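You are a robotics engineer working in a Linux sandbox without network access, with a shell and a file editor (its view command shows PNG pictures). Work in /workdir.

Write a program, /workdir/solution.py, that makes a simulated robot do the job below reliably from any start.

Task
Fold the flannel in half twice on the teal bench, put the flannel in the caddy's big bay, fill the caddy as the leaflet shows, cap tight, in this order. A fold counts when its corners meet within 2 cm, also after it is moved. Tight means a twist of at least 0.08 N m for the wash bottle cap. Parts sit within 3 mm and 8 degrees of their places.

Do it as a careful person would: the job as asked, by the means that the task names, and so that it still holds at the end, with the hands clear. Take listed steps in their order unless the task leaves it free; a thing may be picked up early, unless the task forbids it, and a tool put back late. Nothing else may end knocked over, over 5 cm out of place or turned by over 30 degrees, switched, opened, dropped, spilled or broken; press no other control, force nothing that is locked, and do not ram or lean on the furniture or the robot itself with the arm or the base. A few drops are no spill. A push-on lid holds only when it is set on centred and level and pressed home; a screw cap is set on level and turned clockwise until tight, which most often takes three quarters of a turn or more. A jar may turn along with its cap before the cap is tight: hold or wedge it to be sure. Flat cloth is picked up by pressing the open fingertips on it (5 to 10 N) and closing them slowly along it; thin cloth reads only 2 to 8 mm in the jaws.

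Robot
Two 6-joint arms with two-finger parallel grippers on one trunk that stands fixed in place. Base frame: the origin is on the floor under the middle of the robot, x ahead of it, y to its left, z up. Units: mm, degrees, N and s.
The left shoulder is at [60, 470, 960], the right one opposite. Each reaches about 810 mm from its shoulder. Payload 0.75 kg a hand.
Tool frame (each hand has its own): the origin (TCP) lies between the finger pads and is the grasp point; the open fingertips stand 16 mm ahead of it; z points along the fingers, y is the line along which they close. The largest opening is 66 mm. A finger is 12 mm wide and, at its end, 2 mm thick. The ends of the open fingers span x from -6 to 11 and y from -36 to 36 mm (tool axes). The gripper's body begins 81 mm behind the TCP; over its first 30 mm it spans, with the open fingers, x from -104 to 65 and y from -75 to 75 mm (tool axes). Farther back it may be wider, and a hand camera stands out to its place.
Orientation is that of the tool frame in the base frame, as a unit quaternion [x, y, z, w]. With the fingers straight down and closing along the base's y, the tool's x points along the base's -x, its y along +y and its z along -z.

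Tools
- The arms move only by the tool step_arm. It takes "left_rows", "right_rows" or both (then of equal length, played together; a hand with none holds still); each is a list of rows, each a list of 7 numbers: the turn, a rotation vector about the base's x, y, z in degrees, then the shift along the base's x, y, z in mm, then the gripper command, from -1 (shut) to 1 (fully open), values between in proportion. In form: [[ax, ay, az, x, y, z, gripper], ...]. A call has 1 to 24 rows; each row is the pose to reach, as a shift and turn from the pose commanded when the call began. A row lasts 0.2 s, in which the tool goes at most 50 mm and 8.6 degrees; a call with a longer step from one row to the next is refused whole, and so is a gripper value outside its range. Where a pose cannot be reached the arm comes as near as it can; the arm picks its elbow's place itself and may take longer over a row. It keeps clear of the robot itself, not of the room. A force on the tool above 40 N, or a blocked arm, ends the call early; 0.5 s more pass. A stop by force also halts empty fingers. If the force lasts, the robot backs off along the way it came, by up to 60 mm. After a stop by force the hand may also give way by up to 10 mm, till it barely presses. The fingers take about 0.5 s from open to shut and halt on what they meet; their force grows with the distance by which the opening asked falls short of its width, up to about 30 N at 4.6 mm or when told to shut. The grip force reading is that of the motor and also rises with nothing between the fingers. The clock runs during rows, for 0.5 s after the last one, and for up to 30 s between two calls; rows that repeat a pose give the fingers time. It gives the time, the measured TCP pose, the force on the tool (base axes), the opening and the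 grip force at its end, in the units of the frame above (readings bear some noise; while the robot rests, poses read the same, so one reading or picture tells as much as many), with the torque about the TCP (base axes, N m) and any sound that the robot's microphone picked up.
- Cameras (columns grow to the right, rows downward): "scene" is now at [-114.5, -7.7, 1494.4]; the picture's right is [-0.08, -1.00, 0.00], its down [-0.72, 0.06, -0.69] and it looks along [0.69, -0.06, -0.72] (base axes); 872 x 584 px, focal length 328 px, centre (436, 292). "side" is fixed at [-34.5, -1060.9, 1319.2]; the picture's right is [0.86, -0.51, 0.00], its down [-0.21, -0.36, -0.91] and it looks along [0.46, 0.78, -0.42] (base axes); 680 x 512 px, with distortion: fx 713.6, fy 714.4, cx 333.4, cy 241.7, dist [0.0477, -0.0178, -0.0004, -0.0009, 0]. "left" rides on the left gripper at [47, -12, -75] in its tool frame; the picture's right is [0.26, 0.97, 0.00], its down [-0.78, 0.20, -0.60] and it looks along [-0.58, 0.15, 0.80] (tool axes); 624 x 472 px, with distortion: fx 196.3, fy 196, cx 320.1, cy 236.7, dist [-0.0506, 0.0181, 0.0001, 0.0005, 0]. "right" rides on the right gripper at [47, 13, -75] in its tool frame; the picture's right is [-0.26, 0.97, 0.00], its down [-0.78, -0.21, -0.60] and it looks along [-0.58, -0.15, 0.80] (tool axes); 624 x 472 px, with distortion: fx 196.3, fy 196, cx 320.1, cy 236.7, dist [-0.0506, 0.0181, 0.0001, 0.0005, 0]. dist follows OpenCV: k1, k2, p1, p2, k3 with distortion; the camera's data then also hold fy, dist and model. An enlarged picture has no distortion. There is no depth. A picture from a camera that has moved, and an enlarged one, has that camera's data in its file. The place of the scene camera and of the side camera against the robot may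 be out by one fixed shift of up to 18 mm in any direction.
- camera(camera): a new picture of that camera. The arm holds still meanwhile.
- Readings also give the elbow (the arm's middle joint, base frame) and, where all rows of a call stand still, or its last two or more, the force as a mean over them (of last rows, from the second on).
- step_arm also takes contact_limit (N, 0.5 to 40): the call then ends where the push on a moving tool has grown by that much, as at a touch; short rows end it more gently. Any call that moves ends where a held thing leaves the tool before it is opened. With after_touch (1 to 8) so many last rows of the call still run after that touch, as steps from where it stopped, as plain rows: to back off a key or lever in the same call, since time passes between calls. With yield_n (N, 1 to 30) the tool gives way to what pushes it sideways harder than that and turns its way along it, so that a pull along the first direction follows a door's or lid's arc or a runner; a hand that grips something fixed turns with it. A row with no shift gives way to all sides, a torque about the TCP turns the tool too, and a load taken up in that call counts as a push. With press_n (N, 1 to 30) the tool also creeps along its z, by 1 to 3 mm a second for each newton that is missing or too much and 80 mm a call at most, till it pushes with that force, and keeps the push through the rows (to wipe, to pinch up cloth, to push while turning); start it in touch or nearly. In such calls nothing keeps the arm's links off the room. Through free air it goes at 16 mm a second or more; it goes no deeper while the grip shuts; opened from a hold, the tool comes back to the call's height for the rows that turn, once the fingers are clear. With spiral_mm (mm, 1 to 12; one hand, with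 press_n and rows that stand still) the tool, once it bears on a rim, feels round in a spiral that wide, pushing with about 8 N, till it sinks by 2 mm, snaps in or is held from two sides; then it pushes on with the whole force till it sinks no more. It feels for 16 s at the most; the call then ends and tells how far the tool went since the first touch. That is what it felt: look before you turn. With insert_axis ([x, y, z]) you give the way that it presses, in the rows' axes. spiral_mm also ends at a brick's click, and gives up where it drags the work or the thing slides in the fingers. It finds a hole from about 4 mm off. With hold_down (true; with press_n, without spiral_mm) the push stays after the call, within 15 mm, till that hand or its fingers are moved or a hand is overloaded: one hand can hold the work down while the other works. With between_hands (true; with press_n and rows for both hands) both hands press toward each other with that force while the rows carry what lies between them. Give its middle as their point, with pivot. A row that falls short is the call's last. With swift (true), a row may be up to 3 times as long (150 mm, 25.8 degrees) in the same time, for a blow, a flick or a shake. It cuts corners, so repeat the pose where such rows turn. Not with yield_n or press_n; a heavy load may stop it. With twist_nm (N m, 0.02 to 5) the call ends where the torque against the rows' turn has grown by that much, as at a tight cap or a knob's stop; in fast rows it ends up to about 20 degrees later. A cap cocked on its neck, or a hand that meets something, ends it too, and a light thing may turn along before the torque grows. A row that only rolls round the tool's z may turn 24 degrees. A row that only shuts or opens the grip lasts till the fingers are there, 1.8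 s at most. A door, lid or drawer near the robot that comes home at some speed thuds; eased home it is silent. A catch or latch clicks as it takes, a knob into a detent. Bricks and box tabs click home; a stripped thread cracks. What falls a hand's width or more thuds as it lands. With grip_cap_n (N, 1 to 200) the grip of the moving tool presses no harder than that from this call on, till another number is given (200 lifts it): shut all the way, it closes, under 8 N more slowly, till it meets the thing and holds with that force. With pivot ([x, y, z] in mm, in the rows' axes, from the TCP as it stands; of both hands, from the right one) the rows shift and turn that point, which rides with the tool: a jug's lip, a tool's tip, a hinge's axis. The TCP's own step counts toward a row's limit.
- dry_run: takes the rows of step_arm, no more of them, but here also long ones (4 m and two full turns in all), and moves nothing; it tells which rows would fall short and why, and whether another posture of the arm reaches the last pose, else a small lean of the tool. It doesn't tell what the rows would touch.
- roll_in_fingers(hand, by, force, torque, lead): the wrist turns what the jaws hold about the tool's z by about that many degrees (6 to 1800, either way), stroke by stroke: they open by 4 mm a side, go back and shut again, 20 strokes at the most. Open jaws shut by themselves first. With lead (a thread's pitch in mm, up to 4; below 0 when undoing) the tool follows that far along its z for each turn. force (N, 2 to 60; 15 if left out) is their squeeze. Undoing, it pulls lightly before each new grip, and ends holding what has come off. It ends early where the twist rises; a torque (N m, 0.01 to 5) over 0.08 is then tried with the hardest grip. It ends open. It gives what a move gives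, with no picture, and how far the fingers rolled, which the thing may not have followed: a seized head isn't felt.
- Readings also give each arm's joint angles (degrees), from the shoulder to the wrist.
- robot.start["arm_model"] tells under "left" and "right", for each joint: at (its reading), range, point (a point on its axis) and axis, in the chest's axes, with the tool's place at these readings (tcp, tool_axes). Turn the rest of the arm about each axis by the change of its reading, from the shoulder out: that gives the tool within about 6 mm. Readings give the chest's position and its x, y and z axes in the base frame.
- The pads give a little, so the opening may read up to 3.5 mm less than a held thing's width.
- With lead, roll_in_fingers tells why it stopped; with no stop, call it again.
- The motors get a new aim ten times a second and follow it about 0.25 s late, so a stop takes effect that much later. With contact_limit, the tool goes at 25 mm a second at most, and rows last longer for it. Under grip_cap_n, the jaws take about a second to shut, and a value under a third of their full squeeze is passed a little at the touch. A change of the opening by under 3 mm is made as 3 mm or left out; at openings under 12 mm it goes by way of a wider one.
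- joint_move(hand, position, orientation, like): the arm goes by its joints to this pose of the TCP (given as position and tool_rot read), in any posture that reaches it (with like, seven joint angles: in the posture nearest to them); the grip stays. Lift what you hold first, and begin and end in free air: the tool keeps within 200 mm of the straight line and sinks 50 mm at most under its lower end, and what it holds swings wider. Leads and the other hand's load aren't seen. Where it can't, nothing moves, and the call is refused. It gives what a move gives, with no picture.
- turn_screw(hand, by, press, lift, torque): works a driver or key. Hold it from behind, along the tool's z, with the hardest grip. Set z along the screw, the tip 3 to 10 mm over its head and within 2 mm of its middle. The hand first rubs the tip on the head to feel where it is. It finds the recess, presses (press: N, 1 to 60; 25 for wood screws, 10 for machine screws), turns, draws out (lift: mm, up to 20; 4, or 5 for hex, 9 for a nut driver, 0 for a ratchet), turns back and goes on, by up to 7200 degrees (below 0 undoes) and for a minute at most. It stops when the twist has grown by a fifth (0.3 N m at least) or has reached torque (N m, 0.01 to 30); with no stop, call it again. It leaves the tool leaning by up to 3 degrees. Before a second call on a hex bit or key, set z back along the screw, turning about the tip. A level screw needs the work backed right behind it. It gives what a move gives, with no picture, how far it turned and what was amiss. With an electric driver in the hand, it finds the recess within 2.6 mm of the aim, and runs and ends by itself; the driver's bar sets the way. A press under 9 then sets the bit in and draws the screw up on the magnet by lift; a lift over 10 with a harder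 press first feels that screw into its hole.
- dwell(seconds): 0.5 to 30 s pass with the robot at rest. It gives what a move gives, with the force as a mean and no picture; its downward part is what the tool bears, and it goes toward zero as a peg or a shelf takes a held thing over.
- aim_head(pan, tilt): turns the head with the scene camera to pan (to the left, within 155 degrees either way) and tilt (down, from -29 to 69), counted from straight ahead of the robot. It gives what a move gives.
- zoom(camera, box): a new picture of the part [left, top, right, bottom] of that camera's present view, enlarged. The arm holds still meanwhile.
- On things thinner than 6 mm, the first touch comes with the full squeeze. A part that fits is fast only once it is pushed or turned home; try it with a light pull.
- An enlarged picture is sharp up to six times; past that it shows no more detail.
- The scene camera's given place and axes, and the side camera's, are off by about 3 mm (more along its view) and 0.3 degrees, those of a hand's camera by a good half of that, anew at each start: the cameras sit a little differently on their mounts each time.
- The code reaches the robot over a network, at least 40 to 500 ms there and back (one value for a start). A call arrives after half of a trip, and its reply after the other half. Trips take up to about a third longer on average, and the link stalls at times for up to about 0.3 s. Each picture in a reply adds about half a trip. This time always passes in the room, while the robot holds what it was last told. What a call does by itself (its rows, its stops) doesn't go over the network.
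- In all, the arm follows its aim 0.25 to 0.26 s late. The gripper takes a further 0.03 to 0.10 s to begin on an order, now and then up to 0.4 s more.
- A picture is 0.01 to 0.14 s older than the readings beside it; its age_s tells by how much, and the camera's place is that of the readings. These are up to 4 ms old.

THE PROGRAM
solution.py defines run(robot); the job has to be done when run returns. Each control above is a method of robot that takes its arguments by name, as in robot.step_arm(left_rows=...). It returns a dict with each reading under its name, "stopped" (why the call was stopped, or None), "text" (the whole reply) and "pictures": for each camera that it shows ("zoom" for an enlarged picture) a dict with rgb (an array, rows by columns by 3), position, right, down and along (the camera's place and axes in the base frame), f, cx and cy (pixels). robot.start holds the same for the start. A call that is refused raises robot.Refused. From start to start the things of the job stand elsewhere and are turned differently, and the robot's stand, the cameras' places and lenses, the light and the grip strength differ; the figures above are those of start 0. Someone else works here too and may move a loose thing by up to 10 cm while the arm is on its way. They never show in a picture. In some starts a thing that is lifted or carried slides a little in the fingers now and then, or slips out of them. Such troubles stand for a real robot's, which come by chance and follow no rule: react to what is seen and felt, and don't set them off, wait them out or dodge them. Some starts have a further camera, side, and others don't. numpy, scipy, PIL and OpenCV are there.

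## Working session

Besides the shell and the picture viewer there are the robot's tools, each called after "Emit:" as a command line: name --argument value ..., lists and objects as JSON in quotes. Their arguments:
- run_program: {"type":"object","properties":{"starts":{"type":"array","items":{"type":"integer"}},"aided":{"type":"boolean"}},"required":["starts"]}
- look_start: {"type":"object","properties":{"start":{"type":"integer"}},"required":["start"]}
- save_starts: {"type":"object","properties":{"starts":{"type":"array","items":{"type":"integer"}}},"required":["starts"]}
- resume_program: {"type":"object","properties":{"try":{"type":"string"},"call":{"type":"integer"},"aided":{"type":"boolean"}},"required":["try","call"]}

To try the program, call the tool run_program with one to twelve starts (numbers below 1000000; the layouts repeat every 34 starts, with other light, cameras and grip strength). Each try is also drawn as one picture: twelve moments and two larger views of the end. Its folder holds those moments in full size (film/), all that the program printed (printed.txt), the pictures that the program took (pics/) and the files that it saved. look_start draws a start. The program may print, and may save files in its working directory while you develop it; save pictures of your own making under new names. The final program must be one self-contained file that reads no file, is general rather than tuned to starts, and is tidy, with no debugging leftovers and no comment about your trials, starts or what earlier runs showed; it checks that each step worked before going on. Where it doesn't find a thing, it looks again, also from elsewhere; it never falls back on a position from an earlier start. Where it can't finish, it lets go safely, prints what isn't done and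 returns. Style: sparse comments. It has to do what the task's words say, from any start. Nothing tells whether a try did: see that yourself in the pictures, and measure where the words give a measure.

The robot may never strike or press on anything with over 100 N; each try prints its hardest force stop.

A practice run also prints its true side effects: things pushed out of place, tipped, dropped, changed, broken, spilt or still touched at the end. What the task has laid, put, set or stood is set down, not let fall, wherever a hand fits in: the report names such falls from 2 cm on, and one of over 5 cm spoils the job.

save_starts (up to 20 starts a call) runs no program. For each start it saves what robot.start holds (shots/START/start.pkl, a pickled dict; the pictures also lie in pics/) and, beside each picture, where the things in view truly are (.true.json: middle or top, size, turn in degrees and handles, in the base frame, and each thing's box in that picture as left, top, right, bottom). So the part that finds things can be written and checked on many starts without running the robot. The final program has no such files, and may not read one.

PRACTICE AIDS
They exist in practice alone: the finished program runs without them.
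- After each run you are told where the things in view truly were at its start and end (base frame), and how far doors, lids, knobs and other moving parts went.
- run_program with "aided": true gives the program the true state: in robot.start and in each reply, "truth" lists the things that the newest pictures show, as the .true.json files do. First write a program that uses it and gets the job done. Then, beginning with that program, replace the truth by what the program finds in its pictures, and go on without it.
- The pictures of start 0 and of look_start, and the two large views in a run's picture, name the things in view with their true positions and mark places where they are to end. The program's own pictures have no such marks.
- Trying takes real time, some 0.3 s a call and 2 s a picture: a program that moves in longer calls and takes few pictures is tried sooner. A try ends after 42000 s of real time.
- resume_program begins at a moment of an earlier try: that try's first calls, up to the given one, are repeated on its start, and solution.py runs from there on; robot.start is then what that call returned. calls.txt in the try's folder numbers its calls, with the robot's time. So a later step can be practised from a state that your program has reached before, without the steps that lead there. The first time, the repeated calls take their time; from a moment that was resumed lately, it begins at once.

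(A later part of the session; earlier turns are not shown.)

```bash
cd /workdir && cat src/q_fold.py
```

```text
# ---------------------------------------------------------------- folding

TURNED_OVER = pose(R=np.diag([-1.0, 1.0, -1.0]))
TURNED_ROUND = pose(R=np.diag([-1.0, -1.0, 1.0]))
# For so many layers: the jaws' opening, how far in from the side they pinch, their forward tilt, and their push.
PINCHES = {1: (36, 9, 1, 5), 2: (48, 14, 3, 7), 4: (46, 14, 4, 7)}


def tip_pose(arm, p, yaw=0.0, width=0.0, lean=10.0, dip=0.0):
    """The hand turned to the other one, jaws along yaw, its nearer fingertip at p (z from the bench).
    It leans further, and then tips forward, as far as its reach demands."""
    side = np.sign(arm.shoulder[1])
    for total in np.arange(lean, 85):
        over = min(total, max(lean, 40))
        R = rot(np.cross(toward(yaw), UP) * (dip + total - over) * DEG) @ hand_pose(p, yaw - 90 * side, over)[:3, :3]
        T = pose(p + UP * (BENCH + 6 * np.sin(over * DEG)), R) @ pose((-4, side * width / 2, -TIP))
        if arm.stretch(T) < -8:
            break
    return T


def level_pose(arm, p, facing, lean=0.0):
    """The middle between the fingertips at p (z from the bench), leaning toward facing, and more if the reach demands."""
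    for lean in np.arange(lean, 60, 0.5):
        T = hand_pose(p + UP * (BENCH + 6 * np.sin(lean * DEG)), facing, lean) @ pose((-4, 0, -TIP))
        if arm.stretch(T) < -10:
            break
    return T


def above(p, height):
    return np.asarray(p) * (1, 1, 0) + height * UP


class Folding(Parts):
    """Folds the flannel with both hands, always from its near edge to its far one, in a lane beside the caddy."""

    def __init__(self, robot):
        super().__init__(robot)
        self.pattern = self.hold = None

    @property
    def hands(self):
        return self.left, self.right

    @property
    def lane(self):
        """The near edge before a fold, the far edge after it, and the right edge."""
        x, y = self.caddy[:2, 3]
        return max(292, x - 155), max(450, x - 10), y + 143

    def flannel(self, height):
        """With the hands out of the way: a view of the flannel on the bench, and its outline."""
        for arm in self.hands:
            self.park(arm)
        low, high = self.caddy[:3, 3] + vec(-240, 60, 0), self.caddy[:3, 3] + vec(260, 700, 0)
        view = self.scene(box_corners(low, high))
        view.hide(apply(self.caddy, box_corners((-165, -103, 0), (165, 103, RIM))), 2)
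        points = flannel_points(view, low, high, height)
        if len(points) < 8000:
            raise Trouble("the flannel was not found")
        outline = Outline(points)
        note('outline', outline.corners[:, :2].round().tolist(), 2 * outline.half[:2], outline.yaw); cloth_note(self, view, 'flannel', seen=outline.corners)  #dev
        return view, outline

    # Hands on the cloth

    def poses(self, points, yaw=0.0, share=20.0, **shape):
        """Poses for the hands at these points. Close together they lean apart, the right one by share at least."""
        poses = {arm: tip_pose(arm, p, yaw, **shape) for arm, p in points.items()}
        if len(points) == 2 and norm(points[self.left] - points[self.right]) < 240:
            poses[self.right] = tip_pose(self.right, points[self.right], yaw, lean=share, **shape)
            lean = np.degrees(np.arcsin(poses[self.right][:3, 2] @ toward(yaw + 90)))
            poses[self.left] = tip_pose(self.left, points[self.left], yaw, lean=max(54 - lean, 20), **shape)
        return poses

    def move(self, stops, speed, yaw=0.0, trim=False, arms=None, **shape):
        poses = [self.poses(points, yaw, **shape) for points in stops]
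        go({arm: [P[arm] for P in poses] for arm in arms or stops[0]}, speed=speed, width=shape.get("width"), trim=trim)

    def hover(self, points, yaw=0.0, **shape):
        for arm, T in self.poses(points, yaw, **shape).items():
            self.travel(T, arm=arm, width=shape.get("width", 0))

    def press(self, arms, drop, force):
        """Lowers the hands by drop and presses down with about this force, until they are raised again."""
        free = {arm: np.clip(arm.value("wrist_force")[2], 1.5, 6) for arm in arms}
        more = dict.fromkeys(arms, force)
        for lower in (drop, 0, 0, 0, 0):
            for arm in more:
                arm.push += more[arm]
            if lower:
                go({arm: [shifted(arm.aim, -UP * lower)] for arm in more}, speed=30)
            else:
                play({arm: ([arm.holding(arm.goal)], arm.grip) for arm in more})
            short = {arm: force + free[arm] - arm.value("wrist_force")[2] for arm in more}
            note('  press', [(a.side, '%.1f push %.1f f %.1f' % (tip_height(a), a.push, force - short[a]), a.value('wrist_force')[:2]) for a in more])  #dev
            more = {arm: max(min(short[arm], force), (580 / norm((arm.aim[:3, 3] - arm.shoulder)[:2])) ** 2)
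                    for arm in more if short[arm] > force / 5}
            if not more:
                break

    def tow(self, arm, spot, shift, height):
        """Pulls the flannel along by a spot near its leading edge, under the shut fingertips."""
        T = hand_pose(above(spot, BENCH + height + 2), heading(shift), 20) @ pose((-4, 0, -TIP))
        self.travel(shifted(T, 40 * UP), arm=arm, width=0)
        arm.go(shifted(T, 10 * UP), speed=80)
        self.press([arm], 10 + height, 8)
        arm.go(shifted(arm.aim, shift), speed=40)
        note('  towed', shift, arm.value('wrist_force'), tip_height(arm))  #dev
        arm.go(shifted(arm.aim, 50 * UP), speed=80)

    def slide(self, outline, end, spots):
        """Drags the folded flannel to this pose under the shut fingertips, set on these spots of it."""
        def least(T):
            return apply(T, SQUARE * outline.half).min(0) * vec(1, 1, 0)

        change = gap(end, outline.T)
        bound = np.minimum(least(outline.T), least(end))
        path = [nudged(outline.T, change * s) for s in np.linspace(0, 1, int(norm(change * vec(1, 1, 0, 0, 0, 190)) / 25) + 2)]
        path = [shifted(T, np.maximum(bound - least(T), 0)) for T in path]

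        def at(T, height):
            return {arm: above(apply(T, spot), height) for arm, spot in spots.items()}

        self.hover(at(path[0], 40))
        self.move([at(path[0], 12)], 80)
        self.press(spots, 11, 5)
        self.move([at(T, 1) for T in path[1:]], 70)
        note('  slid', [(a.side, a.value('wrist_force')) for a in spots])  #dev
        self.move([at(path[-1], 50)], 80)

    def corner(self, arm, guess, ahead, inward, layers):
        view = arm.look(widened(guess[None], 65))
        view.hide(apply(self.caddy, box_corners((-165, -103, 0), (165, 103, RIM))), 6)
        seen = corner_in(view, guess, ahead, inward, 1.5 * layers)
        note('  corner', arm.side, seen if seen is None else (seen[:2], (seen - guess)[:2])); keep_view(view, what='corner', guess=guess, seen=seen)  #dev
        return seen

    def gather(self, arms):
        """Shuts the pressing fingers slowly. Returns False if a stop cut that short."""
        try:
            set_widths(arms, 0, int(arms[0].width / 13) + 1)
        except Stopped:
            return False
        return True

    def pinch(self, outline, layers):
        """Pinches up the near edge, with all its layers, by its two corners.
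        Returns False if it is no longer where the outline has it."""
        (width, inset, dip, force), yaw = PINCHES[layers], outline.yaw
        ahead, inward = toward(yaw), {self.left: toward(yaw - 90), self.right: toward(yaw + 90)}
        corners, missing = dict(zip(self.hands, outline.corners)), self.hands

        def at(height, forward=0.0):
            return {arm: above(corners[arm] + inset * inward[arm] + (forward - 5.5) * ahead, height) for arm in self.hands}

        def left_behind(arm):
            seen = self.corner(arm, corners[arm], ahead, inward[arm], layers)
            return seen is not None and (seen - corners[arm]) @ (ahead + inward[arm]) < 20

        self.hover(at(40), yaw, width=width, dip=dip)
        for attempt in range(4):
            for arm in missing:
                seen = self.corner(arm, corners[arm], ahead, inward[arm], layers)
                if not attempt and (seen is None or norm(seen - corners[arm]) > 16):
                    return False
                corners[arm] = corners[arm] if seen is None else seen
            self.move([at(7 + layers)], 60, yaw, True, missing, width=width, dip=dip)
            self.press(missing, 7 + layers, force + attempt)
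            note('  tips', [(a.side, apply(a.T, (4, -np.sign(a.shoulder[1]) * width / 2, TIP)) - at(BENCH)[a]) for a in missing])  #dev
            if self.gather(missing):
                note('  shut', self.left.width, self.right.width)  #dev
                self.move([at(35, width / 2 + 8)], 60, yaw)
                missing = [arm for arm in self.hands if arm.width < 1.1 * min(layers, 2) or layers > 1 and left_behind(arm)]
                note('  pinched', self.left.width, self.right.width, [a.side for a in missing])  #dev
                if not missing:
                    self.hold = norm(at(0)[self.left] - at(0)[self.right])
                    return True
                self.move([at(4 + 2 * layers, width / 2 + 8)], 50, yaw)
            set_widths(missing, width, 2)
            self.move([at(40)], 60, yaw, False, missing, width=width, dip=dip)
        raise Trouble("the flannel could not be pinched up")

    def apart(self, middle, yaw=0.0):
        return {arm: middle + side * toward(yaw + 90) * self.hold / 2 for arm, side in zip(self.hands, (1, -1))}

    def unroll(self, points, yaw):
        """Opens the jaws forward from where the nearer fingers are, so that the pinched edge unrolls."""
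        widths = vec(12, 22, 34, 50)
        poses = [self.poses(points, yaw, width=width) for width in widths]
        play({arm: (arm.commands([P[arm] for P in poses]), arm.grip_for(widths)) for arm in self.hands})

    def far_corners(self, marks, layers):
        """The far corners of the part that lies on the bench, as the hands see them near these marks."""
        seen = [self.corner(arm, mark, toward(180), toward(way), layers) for arm, mark, way in zip(self.hands, marks, (-90, 90))]
        return np.array([mark if p is None else p for mark, p in zip(marks, seen)])

    def fold(self, outline, layers, turned, patch, ends, weights):
        """Lays the held edge on the far one, and anew while it misses. turned: the pose of the pattern on the turned
        part if all were exact; patch: the bounds of a piece that will lie flat; ends: its two ends, of these weights."""
        pattern, (_, far, edge) = self.pattern, self.lane
        track, low, bite = edge + outline.half[1] - 3, 7 + 4 * layers, 42 - 4 * layers
        self.move([self.apart(vec(far - back, track, height)) for back, height in ((190, 85), (232, 100))], 90)
        self.move([self.apart(vec(far - 130, track, 92))], 80)
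        marks = self.far_corners(above(apply(flat_pose(far - HALF, track) @ turned, ends), BENCH), layers)
        yaw, lying = heading(marks[0] - marks[1]) - 90, UP * (5 * layers)
        points = self.apart(above(marks.mean(0) - toward(yaw) * bite, low), yaw)
        for left in (3, 2, 1, 0):
            arc = [{arm: above(p - toward(yaw) * back, height) for arm, p in points.items()}
                   for back, height in ((45, 80), (17, 52), (4, 28), (0, low))]
            self.move(arc, 70, yaw)
            marks = self.far_corners(marks, layers)
            view = self.scene(widened(np.r_[marks, marks - (HALF, 0, 0)], 30))
            T, score = pattern.find(view, laid_on(ends, marks + lying, turned) @ turned, *patch)
            at = apply(T, ends)
            misses = (marks - at)[:, :2]
            cloth_note(self, view, 'over', marks=marks, ends=at, lines=apply(T, pattern.patch(*patch)))  #dev
            hinge = at.mean(0) - toward(yaw) * HALF
            ways = np.stack([np.tile(toward(yaw), (2, 1)), np.cross(UP, at - hinge)], -1)[:, :2]
            (slip, turn), *_ = np.linalg.lstsq((ways * weights[:, None, None]).reshape(4, 2), (misses * weights[:, None]).ravel(), rcond=None)
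            note('  over', score, at[:, :2].round(1).tolist(), misses.round(1).tolist(), slip, turn / DEG)  #dev
            if score < 0.45 or not left or (np.linalg.norm(ways @ (slip, turn), axis=1) * weights).max() < 3.5:
                break
            self.move([{arm: above(p - toward(yaw) * back, height) for arm, p in points.items()} for back, height in ((25, 50), (70, 88))], 80, yaw)
            points = {arm: p + toward(yaw) * slip + np.cross(UP, p - hinge) * turn for arm, p in points.items()}
        checkpoint(self, 'over%d' % layers)  #dev
        self.unroll(points, yaw)
        points = {arm: points[arm] + toward(yaw) * ((mark - points[arm]) @ toward(yaw) - 7) for arm, mark in zip(self.hands, marks)}
        self.move([points], 50, yaw, width=44, dip=8)
        self.press(self.hands, low - 2 * layers, 4)
        self.move([{arm: above(p, 50) for arm, p in points.items()}], 80, yaw, width=44, dip=8)

    def first_fold(self):
        """Takes the open flannel, towing it first if its near corners are cramped or out of reach, and folds it."""
        least = max(self.left.error[6] + 265, self.caddy[0, 3] - 195)
        for _ in range(7):
            view, outline = self.flannel(2)
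            if not outline.measures(2 * HALF + 10, 2 * HALF + 6, 20):
                raise Trouble("the flannel does not lie open and flat")
            outline.complete()
            self.pattern = self.pattern or Pattern(view, outline)
            lack = least - outline.corners[:2, 0].min()
            beyond = norm((outline.corners[1] - self.right.shoulder)[:2]) - 685
            if lack > 0:
                spot = apply(outline.T, (125, np.clip(12 * outline.yaw, -50, 110), 0))
                self.tow(self.left, spot, toward(0) * (lack + 12), 0)
            elif beyond > 0:
                self.tow(self.left, apply(outline.T, (-30, -130, 0)), toward(-90) * (beyond + 15), 0)
            elif self.pinch(outline, 1):
                self.fold(outline, 1, TURNED_OVER, ((-85, -200), (-15, 200)), self.pattern.corners[:2], vec(1, 1))
                checkpoint(self, 'fold1')  #dev
                return
        raise Trouble("the flannel could not be taken by its corners")

    def turn(self):
        near, _, edge = self.lane
        view, outline = self.flannel(5)
        self.slide(outline, flat_pose(near + HALF, edge + HALF / 2, -94), {self.left: vec(-52, 130, 0), self.right: vec(55, -130, 0)})
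        checkpoint(self, 'turned')  #dev

    def second_fold(self):
        for _ in range(3):
            view, outline = self.flannel(5)
            if self.pinch(outline, 2):
                break
        turned = flat_pose(0, HALF / 2, -90, 0) @ TURNED_OVER @ TURNED_ROUND
        self.fold(outline, 2, turned, ((15, -85), (200, -15)), np.array([self.pattern.middles[1], self.pattern.corners[2]]), vec(0.25, 1))
        checkpoint(self, 'fold2')  #dev

    # Into the bay

    @property
    def bay(self):
        return self.caddy @ pose(above(BAY, 0))

    def packet(self):
        """With the hands out of the way: the outline of the folded flannel, in the bay or beside it."""
        for arm in self.hands:
            self.park(arm)
        low, high = self.bay[:3, 3] + vec(-300, -115, 0), self.bay[:3, 3] + vec(135, 450, 0)
        view = self.scene(box_corners(low, high))
        wood = np.median(view.pick(redness(view), view.project(apply(self.caddy, lattice((-160, -100, RIM), (160, -100, RIM), 4)))))
        points = flannel_points(view, low, high, 12, np.clip(wood + 0.1, 0.5, 0.66))
        if len(points) < 8000:
            raise Trouble("the flannel was not found")
        outline = Outline(points)
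        note('packet', wood, apply(inv(self.bay), outline.corners)[:, :2].round().tolist(), 2 * outline.half[:2], outline.yaw); cloth_note(self, view, 'packet', seen=outline.corners)  #dev
        return outline

    def shove(self, arm, start, end, floor):
        """Drags the packet under the open fingertips from one pose of their place to another, turning it first."""
        change, facing = gap(end, start), arm.bearing(end[:3, 3])
        shares = np.linspace(0, 1, int(norm(change * vec(1, 1, 0, 0, 0, 150)) / 20) + 2)

        def at(s, height):
            turn = change[5] / DEG * (min(1.5 * s, 1) - 1)
            return level_pose(arm, above(start[:3, 3] + change[:3] * s, floor + height), facing + turn)

        self.travel(at(0, 50), arm=arm, width=60)
        arm.go(at(0, 16), speed=80, trim=True)
        self.press([arm], 13, 6)
        arm.go(*(at(s, 3) for s in shares[1:]), speed=60)
        note('  shoved', arm.value('wrist_force'), tip_height(arm))  #dev
        arm.go(at(1, 50), speed=80)

    def beside_bay(self):
        """Where the packet waits to cross the wall: nearer to the robot if the reach demands it."""
        for x in range(-4, -45, -4):
            if max(norm((apply(self.bay, (x + dx, y, 0)) - arm.shoulder)[:2])
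                   for arm, dx, y in ((self.left, 40, 130), (self.right, 0, 140))) < 718:
                break
        return self.bay @ pose((x, 206, 0))

    def cross_wall(self, outline):
        """The left hand presses the corners together and pushes, while the right one lifts the crease over the wall.
        Then the right one presses all layers inside the bay and draws the rest in."""
        left, right = self.hands
        ahead, inward = toward(outline.yaw), toward(outline.yaw + 90)
        pin, crease = outline.corners[3] - 36 * ahead - 26 * inward, outline.corners[1:3].mean(0) + 9 * inward
        way = self.bay[:3, 1] * (128 - apply(inv(self.bay), pin)[1])
        facings = {left: left.bearing(pin + way) - 10, right: right.bearing(crease) + 5}

        def at(arm, p, height):
            return level_pose(arm, above(p, height), facings[arm], 38 if arm is left else 35)

        self.travel(at(left, pin, 50), arm=left, width=30)
        self.travel(at(right, crease, 50), arm=right, width=46)
        go({left: [at(left, pin, 16)], right: [at(right, crease, 15)]}, speed=60, trim=True)
        self.press(self.hands, 13, 6)
        if not self.gather([right]):
            return
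        right.go(at(right, crease + 8 * inward, 30), at(right, crease + 20 * inward, 52), speed=50)
        note('  crease', right.width)  #dev
        if right.width < 1.2:
            return
        go({left: [at(left, pin + way * s, 3) for s in (0.55, 1)],
            right: [at(right, crease + way * s + slack * inward, height) for s, slack, height in ((0.55, 20, 52), (1, 12, 30))]}, speed=50)
        right.set_width(46, 3)
        start = apply(self.bay, (apply(inv(self.bay), crease)[0] + 12, 70, 0))
        end = apply(self.bay, (12, -33, 0))
        right.go(shifted(right.aim, 22 * UP), speed=60)
        go({left: [at(left, pin + way + 14 * inward, 3)], right: [level_pose(right, above(start, 45), 78, 28)]}, speed=50)
        right.go(level_pose(right, above(start, 25), 78, 28), speed=50, trim=True)
        self.press([right], 14, 5)
        cloth_note(self, self.scene(widened(outline.corners, 90)), 'pressed')  #dev
        left.go(shifted(left.aim, 50 * UP), speed=60)
        right.go(*(level_pose(right, above(start + (end - start) * s, 11), 78, 28 * (1 - s)) for s in (0.25, 0.5, 0.75, 1)), speed=50)
        right.go(shifted(right.aim, 45 * UP), speed=60)

    def stow(self):
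        """Turns the packet's crease toward the caddy, and brings the packet over the wall into the bay."""
        beside = self.beside_bay()
        self.shove(self.left, self.packet().T, beside @ flat_pose(0, 0, 90, 0), 0)
        checkpoint(self, 'beside')  #dev
        for _ in range(8):
            outline = self.packet()
            local, miss = apply(inv(self.bay), outline.points), gap(outline.T, beside)
            if (np.abs(local[:, :2]) < (92, 95)).mean(0).min() > 0.995:
                return
            try:
                if np.percentile(local[:, 1], 20) < 45:
                    spot = pose((0, min(45 - apply(inv(self.bay), outline.T[:3, 3])[1], 0), 0))
                    self.shove(self.right, outline.T @ spot, self.bay @ spot, BAY[2])
                elif np.abs(miss / vec(15, 10, 1, 1, 1, 8 * DEG)).max() < 1:
                    self.cross_wall(outline)
                else:
                    self.shove(self.left, outline.T, beside, 0)
            except Stopped as stop:
                note('STOPPED', stop)  #dev
            self.let_be()
        raise Trouble("the flannel could not be brought into the bay")

    def let_be(self):
        """Opens the hands that pinch the flannel, close over it, and raises them."""
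        for arm in self.hands:
            if arm.width < 20 and arm.aim[2, 3] < BENCH + 130:
                arm.go(shifted(arm.aim, UP * min(BENCH + 42 - arm.aim[2, 3], 0)), speed=50)
                arm.set_width(46, 2)
            self.rise(arm, 80)
```

```bash
cd /workdir && cat src/a_geom.py src/b_arm.py
```

```text
import copy

import cv2
import numpy as np
from scipy import ndimage

BENCH = 740.0
UP = np.array([0.0, 0.0, 1.0])
DEG = np.pi / 180


class Trouble(Exception):
    """A step did not work out."""


class Stopped(Trouble):
    """A move ended early: the hand met something or lost what it held."""


# ---------------------------------------------------------------- geometry

def vec(*values):
    return np.array(values, float)


def norm(v):
    return float(np.linalg.norm(v))


def unit(v):
    v = np.asarray(v, float)
    return v / (np.linalg.norm(v, axis=-1, keepdims=True) + 1e-12)


def wrap(angle, period=360.0):
    return (angle + period / 2) % period - period / 2


def heading(v):
    return float(np.degrees(np.arctan2(v[1], v[0])))


def toward(degrees):
    return vec(np.cos(degrees * DEG), np.sin(degrees * DEG), 0)


def rot(rotvec):
    return cv2.Rodrigues(np.asarray(rotvec, float).reshape(3, 1))[0]


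def rotvec_of(R):
    v = vec(R[2, 1] - R[1, 2], R[0, 2] - R[2, 0], R[1, 0] - R[0, 1]) / 2
    cos = (np.trace(R) - 1) / 2
    if cos < -0.99:
        return cv2.Rodrigues(np.ascontiguousarray(R))[0].ravel()
    return unit(v) * np.arctan2(norm(v), cos)


def square_up(R):
    u, _, vt = np.linalg.svd(np.asarray(R, float))
    return u @ vt


def pose(p=(0, 0, 0), R=None):
    T = np.eye(4)
    T[:3, 3] = p
    if R is not None:
        T[:3, :3] = R
    return T


def flat_pose(x, y, yaw=0.0, z=BENCH):
    return pose((x, y, z), rot(UP * yaw * DEG))


def inv(T):
    return pose(-T[:3, :3].T @ T[:3, 3], T[:3, :3].T)


def apply(T, points):
    return np.asarray(points, float) @ T[:3, :3].T + T[:3, 3]


def nudged(T, d):
    """T shifted by d[:3] and turned about its own origin by d[3:], both in the outer axes."""
    return pose(T[:3, 3] + d[:3], rot(d[3:]) @ T[:3, :3])


def shifted(T, d):
    return pose(T[:3, 3] + d, T[:3, :3])


def gap(A, B):
    """The nudge that takes B to A."""
    return np.r_[A[:3, 3] - B[:3, 3], rotvec_of(A[:3, :3] @ B[:3, :3].T)]


def mean_pose(poses):
    mean = np.mean(poses, 0)
    return pose(mean[:3, 3], square_up(mean[:3, :3]))


def lever(arm):
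    """Carries a nudge about one point over to a point that lies at arm from it."""
    M = np.eye(6)
    M[:3, 3:] = [[0, arm[2], -arm[1]], [-arm[2], 0, arm[0]], [arm[1], -arm[0], 0]]
    return M


def spread(shift, turn):
    return np.diag(np.r_[np.ones(3) * shift, np.ones(3) * turn * DEG] ** 2)


def tilt_of(T):
    return float(np.degrees(np.arccos(np.clip(T[2, 2], -1, 1))))


def hand_pose(p, facing, lean=0.0, lean_to=None):
    """Fingers down with the camera looking toward facing; the tips lean out toward lean_to."""
    R = rot(UP * facing * DEG) @ np.diag([-1.0, 1.0, -1.0])
    way = toward(facing if lean_to is None else lean_to)
    return pose(p, rot(np.cross(way, UP) * lean * DEG) @ R)


def facing_of(T):
    return heading(np.cross(T[:3, 1], UP))


class View:
    """A picture with its camera."""

    def __init__(self, picture):
        self.rgb = np.asarray(picture["rgb"])
        axes = np.column_stack([picture["right"], picture["down"], picture["along"]])
        self.T = self.told = pose(picture["position"], square_up(axes))
        self.f = vec(picture["f"], picture.get("fy", picture["f"]))
        self.c = vec(picture["cx"], picture["cy"]) - 0.5
        self.dist = np.array(picture.get("dist", [0.0] * 5), float)
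        self.size = vec(self.rgb.shape[1], self.rgb.shape[0])
        self.hidden = np.zeros(self.rgb.shape[:2], bool)

    @property
    def eye(self):
        return self.T[:3, 3]

    def _bend(self, x, y):
        k1, k2, p1, p2, k3 = self.dist
        r2 = np.minimum(x * x + y * y, 6.0)
        return (1 + r2 * (k1 + r2 * (k2 + r2 * k3)),
                2 * p1 * x * y + p2 * (r2 + 2 * x * x), p1 * (r2 + 2 * y * y) + 2 * p2 * x * y)

    def project(self, points):
        X = (np.asarray(points, float) - self.eye) @ self.T[:3, :3]
        z = np.maximum(X[..., 2], 0.02 * np.linalg.norm(X, axis=-1) + 1e-6)
        x, y = X[..., 0] / z, X[..., 1] / z
        g, dx, dy = self._bend(x, y)
        return np.stack([x * g + dx, y * g + dy], -1) * self.f + self.c

    def rays(self, pixels):
        d = (np.asarray(pixels, float) - self.c) / self.f
        x, y = d[..., 0], d[..., 1]
        for _ in range(8 if self.dist.any() else 0):
            g, dx, dy = self._bend(x, y)
            x, y = (d[..., 0] - dx) / g, (d[..., 1] - dy) / g
        return unit(np.stack([x, y, np.ones_like(x)], -1) @ self.T[:3, :3].T)

    def on_plane(self, pixels, z):
        D = self.rays(pixels)
        return self.eye + D * ((z - self.eye[2]) / np.minimum(D[..., 2], -1e-3))[..., None]

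    def sees(self, pixels, margin=5):
        inside = ((pixels >= margin) & (pixels <= self.size - 1 - margin)).all(-1)
        return inside & ~self.pick(self.hidden, pixels)

    def scale(self, point):
        """Pixels to a millimetre at this point."""
        return self.f[0] / max((np.asarray(point) - self.eye) @ self.T[:3, 2], 20.0)

    def pick(self, image, pixels):
        at = np.clip(pixels, 0, self.size - 1).round().astype(int)
        return image[at[..., 1], at[..., 0]]

    def box_about(self, points, margin=3):
        """The part of the picture to enlarge so that it shows these points."""
        pixels = self.project(points)
        half = np.clip(max((np.ptp(pixels, axis=0) / 2 + margin) / self.size), 1 / 12, 0.5) * self.size
        middle = np.clip((pixels.min(0) + pixels.max(0)) / 2, half, self.size - half)
        return [int(v) for v in np.clip(np.r_[middle - half, middle + half].round(), 0, np.r_[self.size, self.size])]

    def hide(self, points, grow=3):
        """Marks what lies behind the convex hull of these points as not to be used."""
        hull = cv2.convexHull(np.clip(self.project(points), -3000, 3000).round().astype(np.int32))
        mask = np.zeros(self.hidden.shape, np.uint8)
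        cv2.fillConvexPoly(mask, hull, 1)
        if grow:
            cv2.polylines(mask, [hull], True, 1, 2 * grow)
        self.hidden = self.hidden | (mask > 0)


class Plan:
    """A level grid over the bench: rows run along x, columns along y."""

    def __init__(self, low, high, step):
        self.low, self.step = np.asarray(low, float)[:2], step
        self.shape = tuple(np.ceil((np.asarray(high)[:2] - self.low) / step).astype(int) + 1)
        self.xy = self.world(np.stack(np.indices(self.shape), -1))

    def world(self, cells):
        return self.low + np.asarray(cells, float) * self.step

    def cells(self, points):
        return (np.asarray(points, float)[..., :2] - self.low) / self.step

    def warp(self, view, z, image=None):
        """The picture laid out on the plane at height z, and where it is valid."""
        pixels = view.project(np.dstack([self.xy, np.full(self.shape, float(z))]))
        image = view.rgb if image is None else image
        flat = cv2.remap(image, pixels.astype(np.float32), None, cv2.INTER_LINEAR,
                         borderMode=cv2.BORDER_REPLICATE)
        return flat.astype(np.float32), view.sees(pixels, 1)

    def fill(self, polygon):
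        mask = np.zeros(self.shape, np.uint8)
        cv2.fillPoly(mask, [(self.cells(polygon)[:, ::-1] * 16).round().astype(np.int32)], 1, shift=4)
        return mask > 0


def widened(points, margin):
    return box_corners(points.min(0) - margin, points.max(0) + margin)


def box_corners(low, high):
    return np.array([[x, y, z] for x in (low[0], high[0]) for y in (low[1], high[1])
                     for z in (low[2], high[2])], float)


def ring(radius, z, count=24):
    a = np.arange(count) * 2 * np.pi / count
    return np.stack([radius * np.cos(a), radius * np.sin(a), np.full(count, float(z))], 1)
# ---------------------------------------------------------------- arms

JOINTS = [0, 1, 3, 4, 5, 6]
REACH = 597.0
WRIST = 200.0
TIP = 16.0
OPEN = 66.0
STIFFNESS = vec(250e3, 500e3, 400e3, 60e3, 150e3, 20e3)
# Unknowns of an arm: joint zeros, foot shift and turn, camera mount shift and turn, sag.
DOUBT = np.r_[[2 * DEG] * 6, 11, 11, 5, [0.35 * DEG] * 3, [0.5] * 3, [0.25 * DEG] * 3, [0.3 * DEG] * 2]


class Arm:
    """One arm, moved in the bench's frame. It learns how its readings differ from where it truly is."""

    def __init__(self, robot, side):
        self.robot, self.side, self.reply = robot, side, robot.start
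        model = robot.start["arm_model"][side]
        chest = np.array(robot.start["chest position"], float)
        self.home = np.radians(model["at"])[JOINTS]
        self.limits = np.radians(model["range"])[JOINTS]
        self.points = np.array(model["point"], float)[JOINTS] + chest
        self.axes = unit(np.array(model["axis"], float)[JOINTS])
        self.tool = pose(np.array(model["tcp"]) + chest, square_up(np.array(model["tool_axes"]).T))
        self.shoulder = self.points[1]
        self.error = np.zeros(len(DOUBT))
        self.error_cov = np.diag(DOUBT ** 2)
        self.sightings = []
        self.grip, self.push = 1.0, 0.0
        self.take(robot.start)
        self.wide = View(robot.start["pictures"][side])
        self.mounts, self.lenses = [inv(self.read) @ self.wide.told], []
        self.lens = self.mounts[0]
        self.find_fingers(self.wide)
        self.command, self.aim, self.goal = None, self.T, self.q
        self.trend, self.bias, self.adrift = np.zeros(6), np.zeros(6), True

    def _chain(self, q):
        R, t = np.eye(3), np.zeros(3)
        points, axes = np.zeros((6, 3)), np.zeros((6, 3))
        for j in range(6):
            points[j], axes[j] = R @ self.points[j] + t, R @ self.axes[j]
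            turn = rot(axes[j] * (q[j] - self.home[j]))
            R, t = turn @ R, turn @ (t - points[j]) + points[j]
        T = pose(t, R) @ self.tool
        return T, np.r_[np.cross(axes, T[:3, 3] - points).T, axes.T], points

    def _true(self, q, error=None):
        e = self.error if error is None else error
        T, J, points = self._chain(q)
        out = [norm((points[4] - points[j])[:2]) / 500 for j in (1, 2)]
        T, J, _ = self._chain(q + e[:6] + np.r_[0, e[18:20] * out, 0, 0, 0])
        foot = pose(self.shoulder + e[6:9], rot(e[9:12])) @ pose(-self.shoulder)
        return foot @ T, J

    def _solve(self, T, q, forward):
        for _ in range(30):
            now, J = forward(q)[:2]
            miss = gap(T, now) * vec(1, 1, 1, 200, 200, 200)
            if norm(miss) < 0.01:
                break
            J = J * vec(1, 1, 1, 200, 200, 200)[:, None]
            step = np.linalg.solve(J.T @ J + 4 * np.eye(6), J.T @ miss)
            q = q + step * min(1, 0.4 / np.abs(step).max())
            q[2] = max(q[2], 19 * DEG)
        return q

    def take(self, reply):
        self.reply = reply
        x, y, z, w = unit(self.value("tool_rot"))
        R = rot(unit(vec(x, y, z)) * 2 * np.arctan2(norm(vec(x, y, z)), w))
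        self.read = pose(self.value("position"), R)
        self.q = self._solve(self.read, np.radians(self.value("joint angles"))[JOINTS], self._chain)

    def value(self, name):
        return np.array(self.reply[f"{self.side}_{name}"], float)

    @property
    def T(self):
        return self._true(self.q)[0] @ inv(self._chain(self.q)[0]) @ self.read

    @property
    def facing(self):
        return facing_of(self.aim)

    @property
    def roll(self):
        return wrap(self.facing - self.bearing(self.aim[:3, 3]))

    @property
    def width(self):
        return float(self.value("width"))

    def stretch(self, T):
        """How far beyond comfortable reach this tool pose lies (negative: within)."""
        return norm(apply(T, (0, 0, -WRIST)) - self.shoulder - self.error[6:9]) - REACH

    def bend(self, T):
        """By how many degrees the wrist is bent in this tool pose."""
        to = apply(T, (0, 0, -WRIST)) - self.shoulder
        rise = np.arcsin(to[2] / norm(to)) - np.arccos(min(norm(to) / 606, 1))
        return np.degrees(np.arccos(T[:3, 2] @ (toward(heading(to)) * np.cos(rise) + UP * np.sin(rise))))

    def bearing(self, p):
        return heading(np.asarray(p)[:2] - self.shoulder[:2])

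    # Seeing

    def _camera(self, q, error):
        return self._true(q, error)[0] @ self.lens @ pose(error[12:15], rot(error[15:18]))

    def _camera_slopes(self, q):
        T = self._camera(q, self.error)
        return T, np.stack([gap(self._camera(q, self.error + d), T) / d.sum()
                            for d in np.diag(DOUBT * 0.01)], 1)

    def camera_cov(self):
        H = self._camera_slopes(self.q)[1]
        return H @ self.error_cov @ H.T + spread(0.5, 0.15)

    def placed(self, view):
        view.tool = self.T
        view.T = view.tool @ self.lens @ pose(self.error[12:15], rot(self.error[15:18]))
        return view

    def look(self, around=None):
        """A picture from the hand, enlarged about these points if any are given."""
        if around is None:
            picture = self.robot.camera(camera=self.side)["pictures"][self.side]
        else:
            box = self.placed(copy.copy(self.wide)).box_about(around)
            picture = self.robot.zoom(camera=self.side, box=box)["pictures"]["zoom"]
        view = View(picture)
        self.mounts = self.mounts[-30:] + [inv(self.read) @ view.told]
        self.read = view.told @ inv(mean_pose(self.mounts))
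        self.q = self._solve(self.read, self.q, self._chain)
        self.placed(view)
        for side in (-1, 1):
            for part in FINGER:
                view.hide(apply(view.tool, (part + vec(0, self.width / 2, 0)) * vec(1, side, 1)))
        return view

    def find_fingers(self, view):
        lens = fit_fingers(view, mean_pose(self.mounts), self.width)
        if lens is not None:
            self.lenses.append(lens)
            self.lens = mean_pose(self.lenses)

    def learn(self, camera, cov):
        """Takes in that the camera, at the present joint readings, truly stands at this pose."""
        self.sightings.append((self.q.copy(), camera, np.linalg.inv(cov + spread(0.3, 0.08))))
        for _ in range(3):
            A, b = np.diag(DOUBT ** -2), -self.error / DOUBT ** 2
            for q, seen, weight in self.sightings:
                T, H = self._camera_slopes(q)
                miss = gap(seen, T)
                weight = weight / (1 + (miss @ weight @ miss / 60 if _ else 0))
                A, b = A + H.T @ weight @ H, b + H.T @ weight @ miss
            self.error_cov = np.linalg.inv(A)
            self.error = self.error + self.error_cov @ b
        self.aim = self._true(self.goal)[0]

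    # Moving

    def _lead(self, q):
        """How far each joint's command has to lead it: by its sag, by its friction on the side it moves to,
        and by what it gives under the tool's downward push."""
        T, J, points = self._chain(q)
        out = norm(((T[:3, 3] + points[4]) / 2 - self.shoulder)[:2])
        low = vec(-0.32, 0.1 - 0.0042 * out, -0.92, -0.04, -0.17, -0.2)
        high = vec(0.3, 0.28 - 0.0014 * out, -0.14, 0.08, 0.12, 0.25)
        return ((high + low) + self.trend * (high - low)) / 2 * DEG + self.bias - self.push * J[2] / STIFFNESS

    def rest(self):
        """Takes the arm to be held just where it is, as it is after a stop."""
        self.trend, self.bias, self.push, self.adrift = np.zeros(6), np.zeros(6), 0.0, True
        self.command, self.aim, self.goal = self._chain(self.q + self._lead(self.q))[0], self.T, self.q

    def sync(self):
        """In free air: sets the commanded pose outright, if a stop has left it unknown."""
        if not self.adrift:
            return
        self.rest()
        T = self.command
        half = rotvec_of(T[:3, :3]) / 2
        quaternion = np.r_[unit(half) * np.sin(norm(half)), np.cos(norm(half))]
        try:
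            self.take(self.robot.joint_move(hand=self.side, position=T[:3, 3].tolist(), orientation=quaternion.tolist(),
                                             like=self.value("joint angles").tolist()))
        except self.robot.Refused:
            return
        self.aim, self.goal, self.adrift = self.T, self.q, False

    def commands(self, path, trim=False):
        """The commands that take the tool along these poses. With trim, the last move's miss is made up for."""
        q, commands = self.q, []
        if path[-1][2, 3] > self.aim[2, 3] + 8:
            self.push = 0.0
        for T in path:
            goal = self._solve(T, q, self._true)
            trend = np.clip(self.trend + (goal - q) / (0.08 * DEG), -1, 1)
            if trim and not commands:
                gain = np.where(trend * self.trend > 0, 1.0, 0.55) * vec(0.7, 0.7, 0.65, 0.45, 0.45, 0.45)
                self.bias = np.clip(self.bias + gain * (self.goal - q), -1.5 * DEG, 1.5 * DEG)
            self.bias = self.bias * np.exp(-np.abs(goal - q).max() / (40 * DEG))
            q, self.trend = goal, trend
            commands.append(self.holding(q))
        self.aim, self.goal = path[-1], q
        return commands

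    def holding(self, q):
        aim = q + self._lead(q)
        aim[2] = max(aim[2], 15 * DEG)
        return self._chain(aim)[0]

    def follow(self, path, width=None, trim=False, **options):
        """Plays tool poses, one a row."""
        play({self: (self.commands(path, trim), self.grip_for(width))}, **options)

    def grip_for(self, width):
        return self.grip if width is None else np.clip(np.asarray(width) / 33 - 1, -1, 1)

    def go(self, *stops, **options):
        go({self: stops}, **options)

    def raised(self, T, height):
        """T lifted to at least this height over the bench, and drawn in if it has to be."""
        T = shifted(T, UP * max(BENCH + height - T[2, 3], 0))
        while self.stretch(T) > 0:
            T = shifted(T, -2 * toward(self.bearing(T[:3, 3])))
        return T

    def arc(self, start, end, step=130.0):
        """Poses from start to end on an arc about the shoulder, so as to stay within reach and not wind the wrist up."""
        def unswung(T):
            way = self.bearing(T[:3, 3])
            turn = rot(UP * -way * DEG)
            roll = wrap(facing_of(T) - way)
            return vec(way, roll), pose(turn @ (T[:3, 3] - self.shoulder), rot(UP * -roll * DEG) @ turn @ T[:3, :3])

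        (a, A), (b, B) = unswung(start), unswung(end)
        count = int(max(norm(end[:3, 3] - start[:3, 3]), 3 * abs(b - a)[1], 200 * norm(gap(B, A)[3:])) / step) + 1
        poses = []
        for s in np.linspace(0, 1, count + 1):
            (way, roll), T = (a + (b - a) * s) * DEG, nudged(A, gap(B, A) * s)
            poses.append(self.raised(pose(self.shoulder + rot(UP * way) @ T[:3, 3], rot(UP * (way + roll)) @ T[:3, :3]), -99))
        return poses[:-1] + [end]

    def swing(self, T, speed=230.0, **options):
        self.go(*self.arc(self.aim, T)[1:], speed=speed, **options)

    def settle(self, T, point=(0, 0, 0), within=0.8, depth=1.2, turn=1.0, tries=6):
        """Corrects the pose until this point of the tool lies so near to where T would have it."""
        for left in range(tries, -1, -1):
            now = self.T
            miss, twist = apply(T, point) - apply(now, point), gap(T, now)[3:]
            near = norm(miss[:2]) <= within and abs(miss[2]) <= depth and norm(twist) <= turn * DEG
            note('   settle', miss, twist / DEG)  #dev
            if near or not left:
                return near
            R = rot(twist * np.clip(2 * norm(twist) / (turn * DEG) - 1, 0, 1)) @ now[:3, :3]
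            miss[2] *= np.clip(2 * abs(miss[2]) / depth - 1, 0, 1)
            goal = pose(apply(now, point) + miss - R @ np.asarray(point, float), R)
            self.follow([goal], trim=True)

    def set_width(self, width, rows=1, **options):
        set_widths([self], width, rows, **options)


def play(moves, **options):
    """Sends commanded poses and grips, the same number for each arm."""
    arms = list(moves)
    count = len(moves[arms[0]][0])
    rows = {arm: [] for arm in arms}
    last = {arm: arm.command for arm in arms}
    for k in range(count):
        steps = {arm: gap(moves[arm][0][k], last[arm]) for arm in arms}
        parts = int(max(max(norm(d[:3]) / 49, norm(d[3:]) / (8.4 * DEG)) for d in steps.values())) + 1
        for arm in arms:
            grip = np.broadcast_to(moves[arm][1], count)[k]
            rows[arm] += [(nudged(last[arm], steps[arm] * (i + 1) / parts), grip) for i in range(parts)]
            last[arm] = moves[arm][0][k]
    for first in range(0, len(rows[arms[0]]), 24):
        call = {}
        for arm in arms:
            batch = [(gap(T, arm.command), grip) for T, grip in rows[arm][first:first + 24]]
            call[f"{arm.side}_rows"] = [[float(v) for v in (*np.degrees(d[3:]), *d[:3], grip)] for d, grip in batch]
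        reply = arms[0].robot.step_arm(**call, **options)
        for arm in arms:
            arm.take(reply)
            arm.command, arm.grip = rows[arm][first:first + 24][-1]
            if reply["stopped"]:
                arm.rest()
        if reply["stopped"]:
            raise Stopped(reply["stopped"])


def go(stops, speed=200.0, width=None, trim=False, **options):
    """Moves each arm in straight lines through its tool poses, in step, easing out at the last."""
    paths = {arm: [arm.aim] for arm in stops}
    legs = list(zip(*stops.values()))
    for leg in legs:
        steps = {arm: gap(T, paths[arm][-1]) for arm, T in zip(stops, leg)}
        shift, turn = (max(norm(d[part]) for d in steps.values()) for part in (slice(3), slice(3, 6)))
        count = int(max(shift / (0.2 * speed), turn / (min(7.5, speed / 15) * DEG))) + 1
        shares = np.arange(1, count + 1) / count
        if leg is legs[-1] and max(shift, 200 * turn) / count > 10:
            shares = np.r_[shares[:-1], 1 - 0.4 / count, 1 - 0.12 / count, 1 - 0.02 / count, 1]
        for arm, path in paths.items():
            path += [nudged(path[-1], steps[arm] * s) for s in shares]
    play({arm: (arm.commands(path[1:], trim), arm.grip_for(width)) for arm, path in paths.items()}, **options)


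def set_widths(arms, width, rows=1, **options):
    """Moves the fingers, over so many rows, with the arms still."""
    play({arm: ([arm.command] * rows, np.linspace(arm.grip, arm.grip_for(width), rows + 1)[1:])
          for arm in arms}, **options)
```

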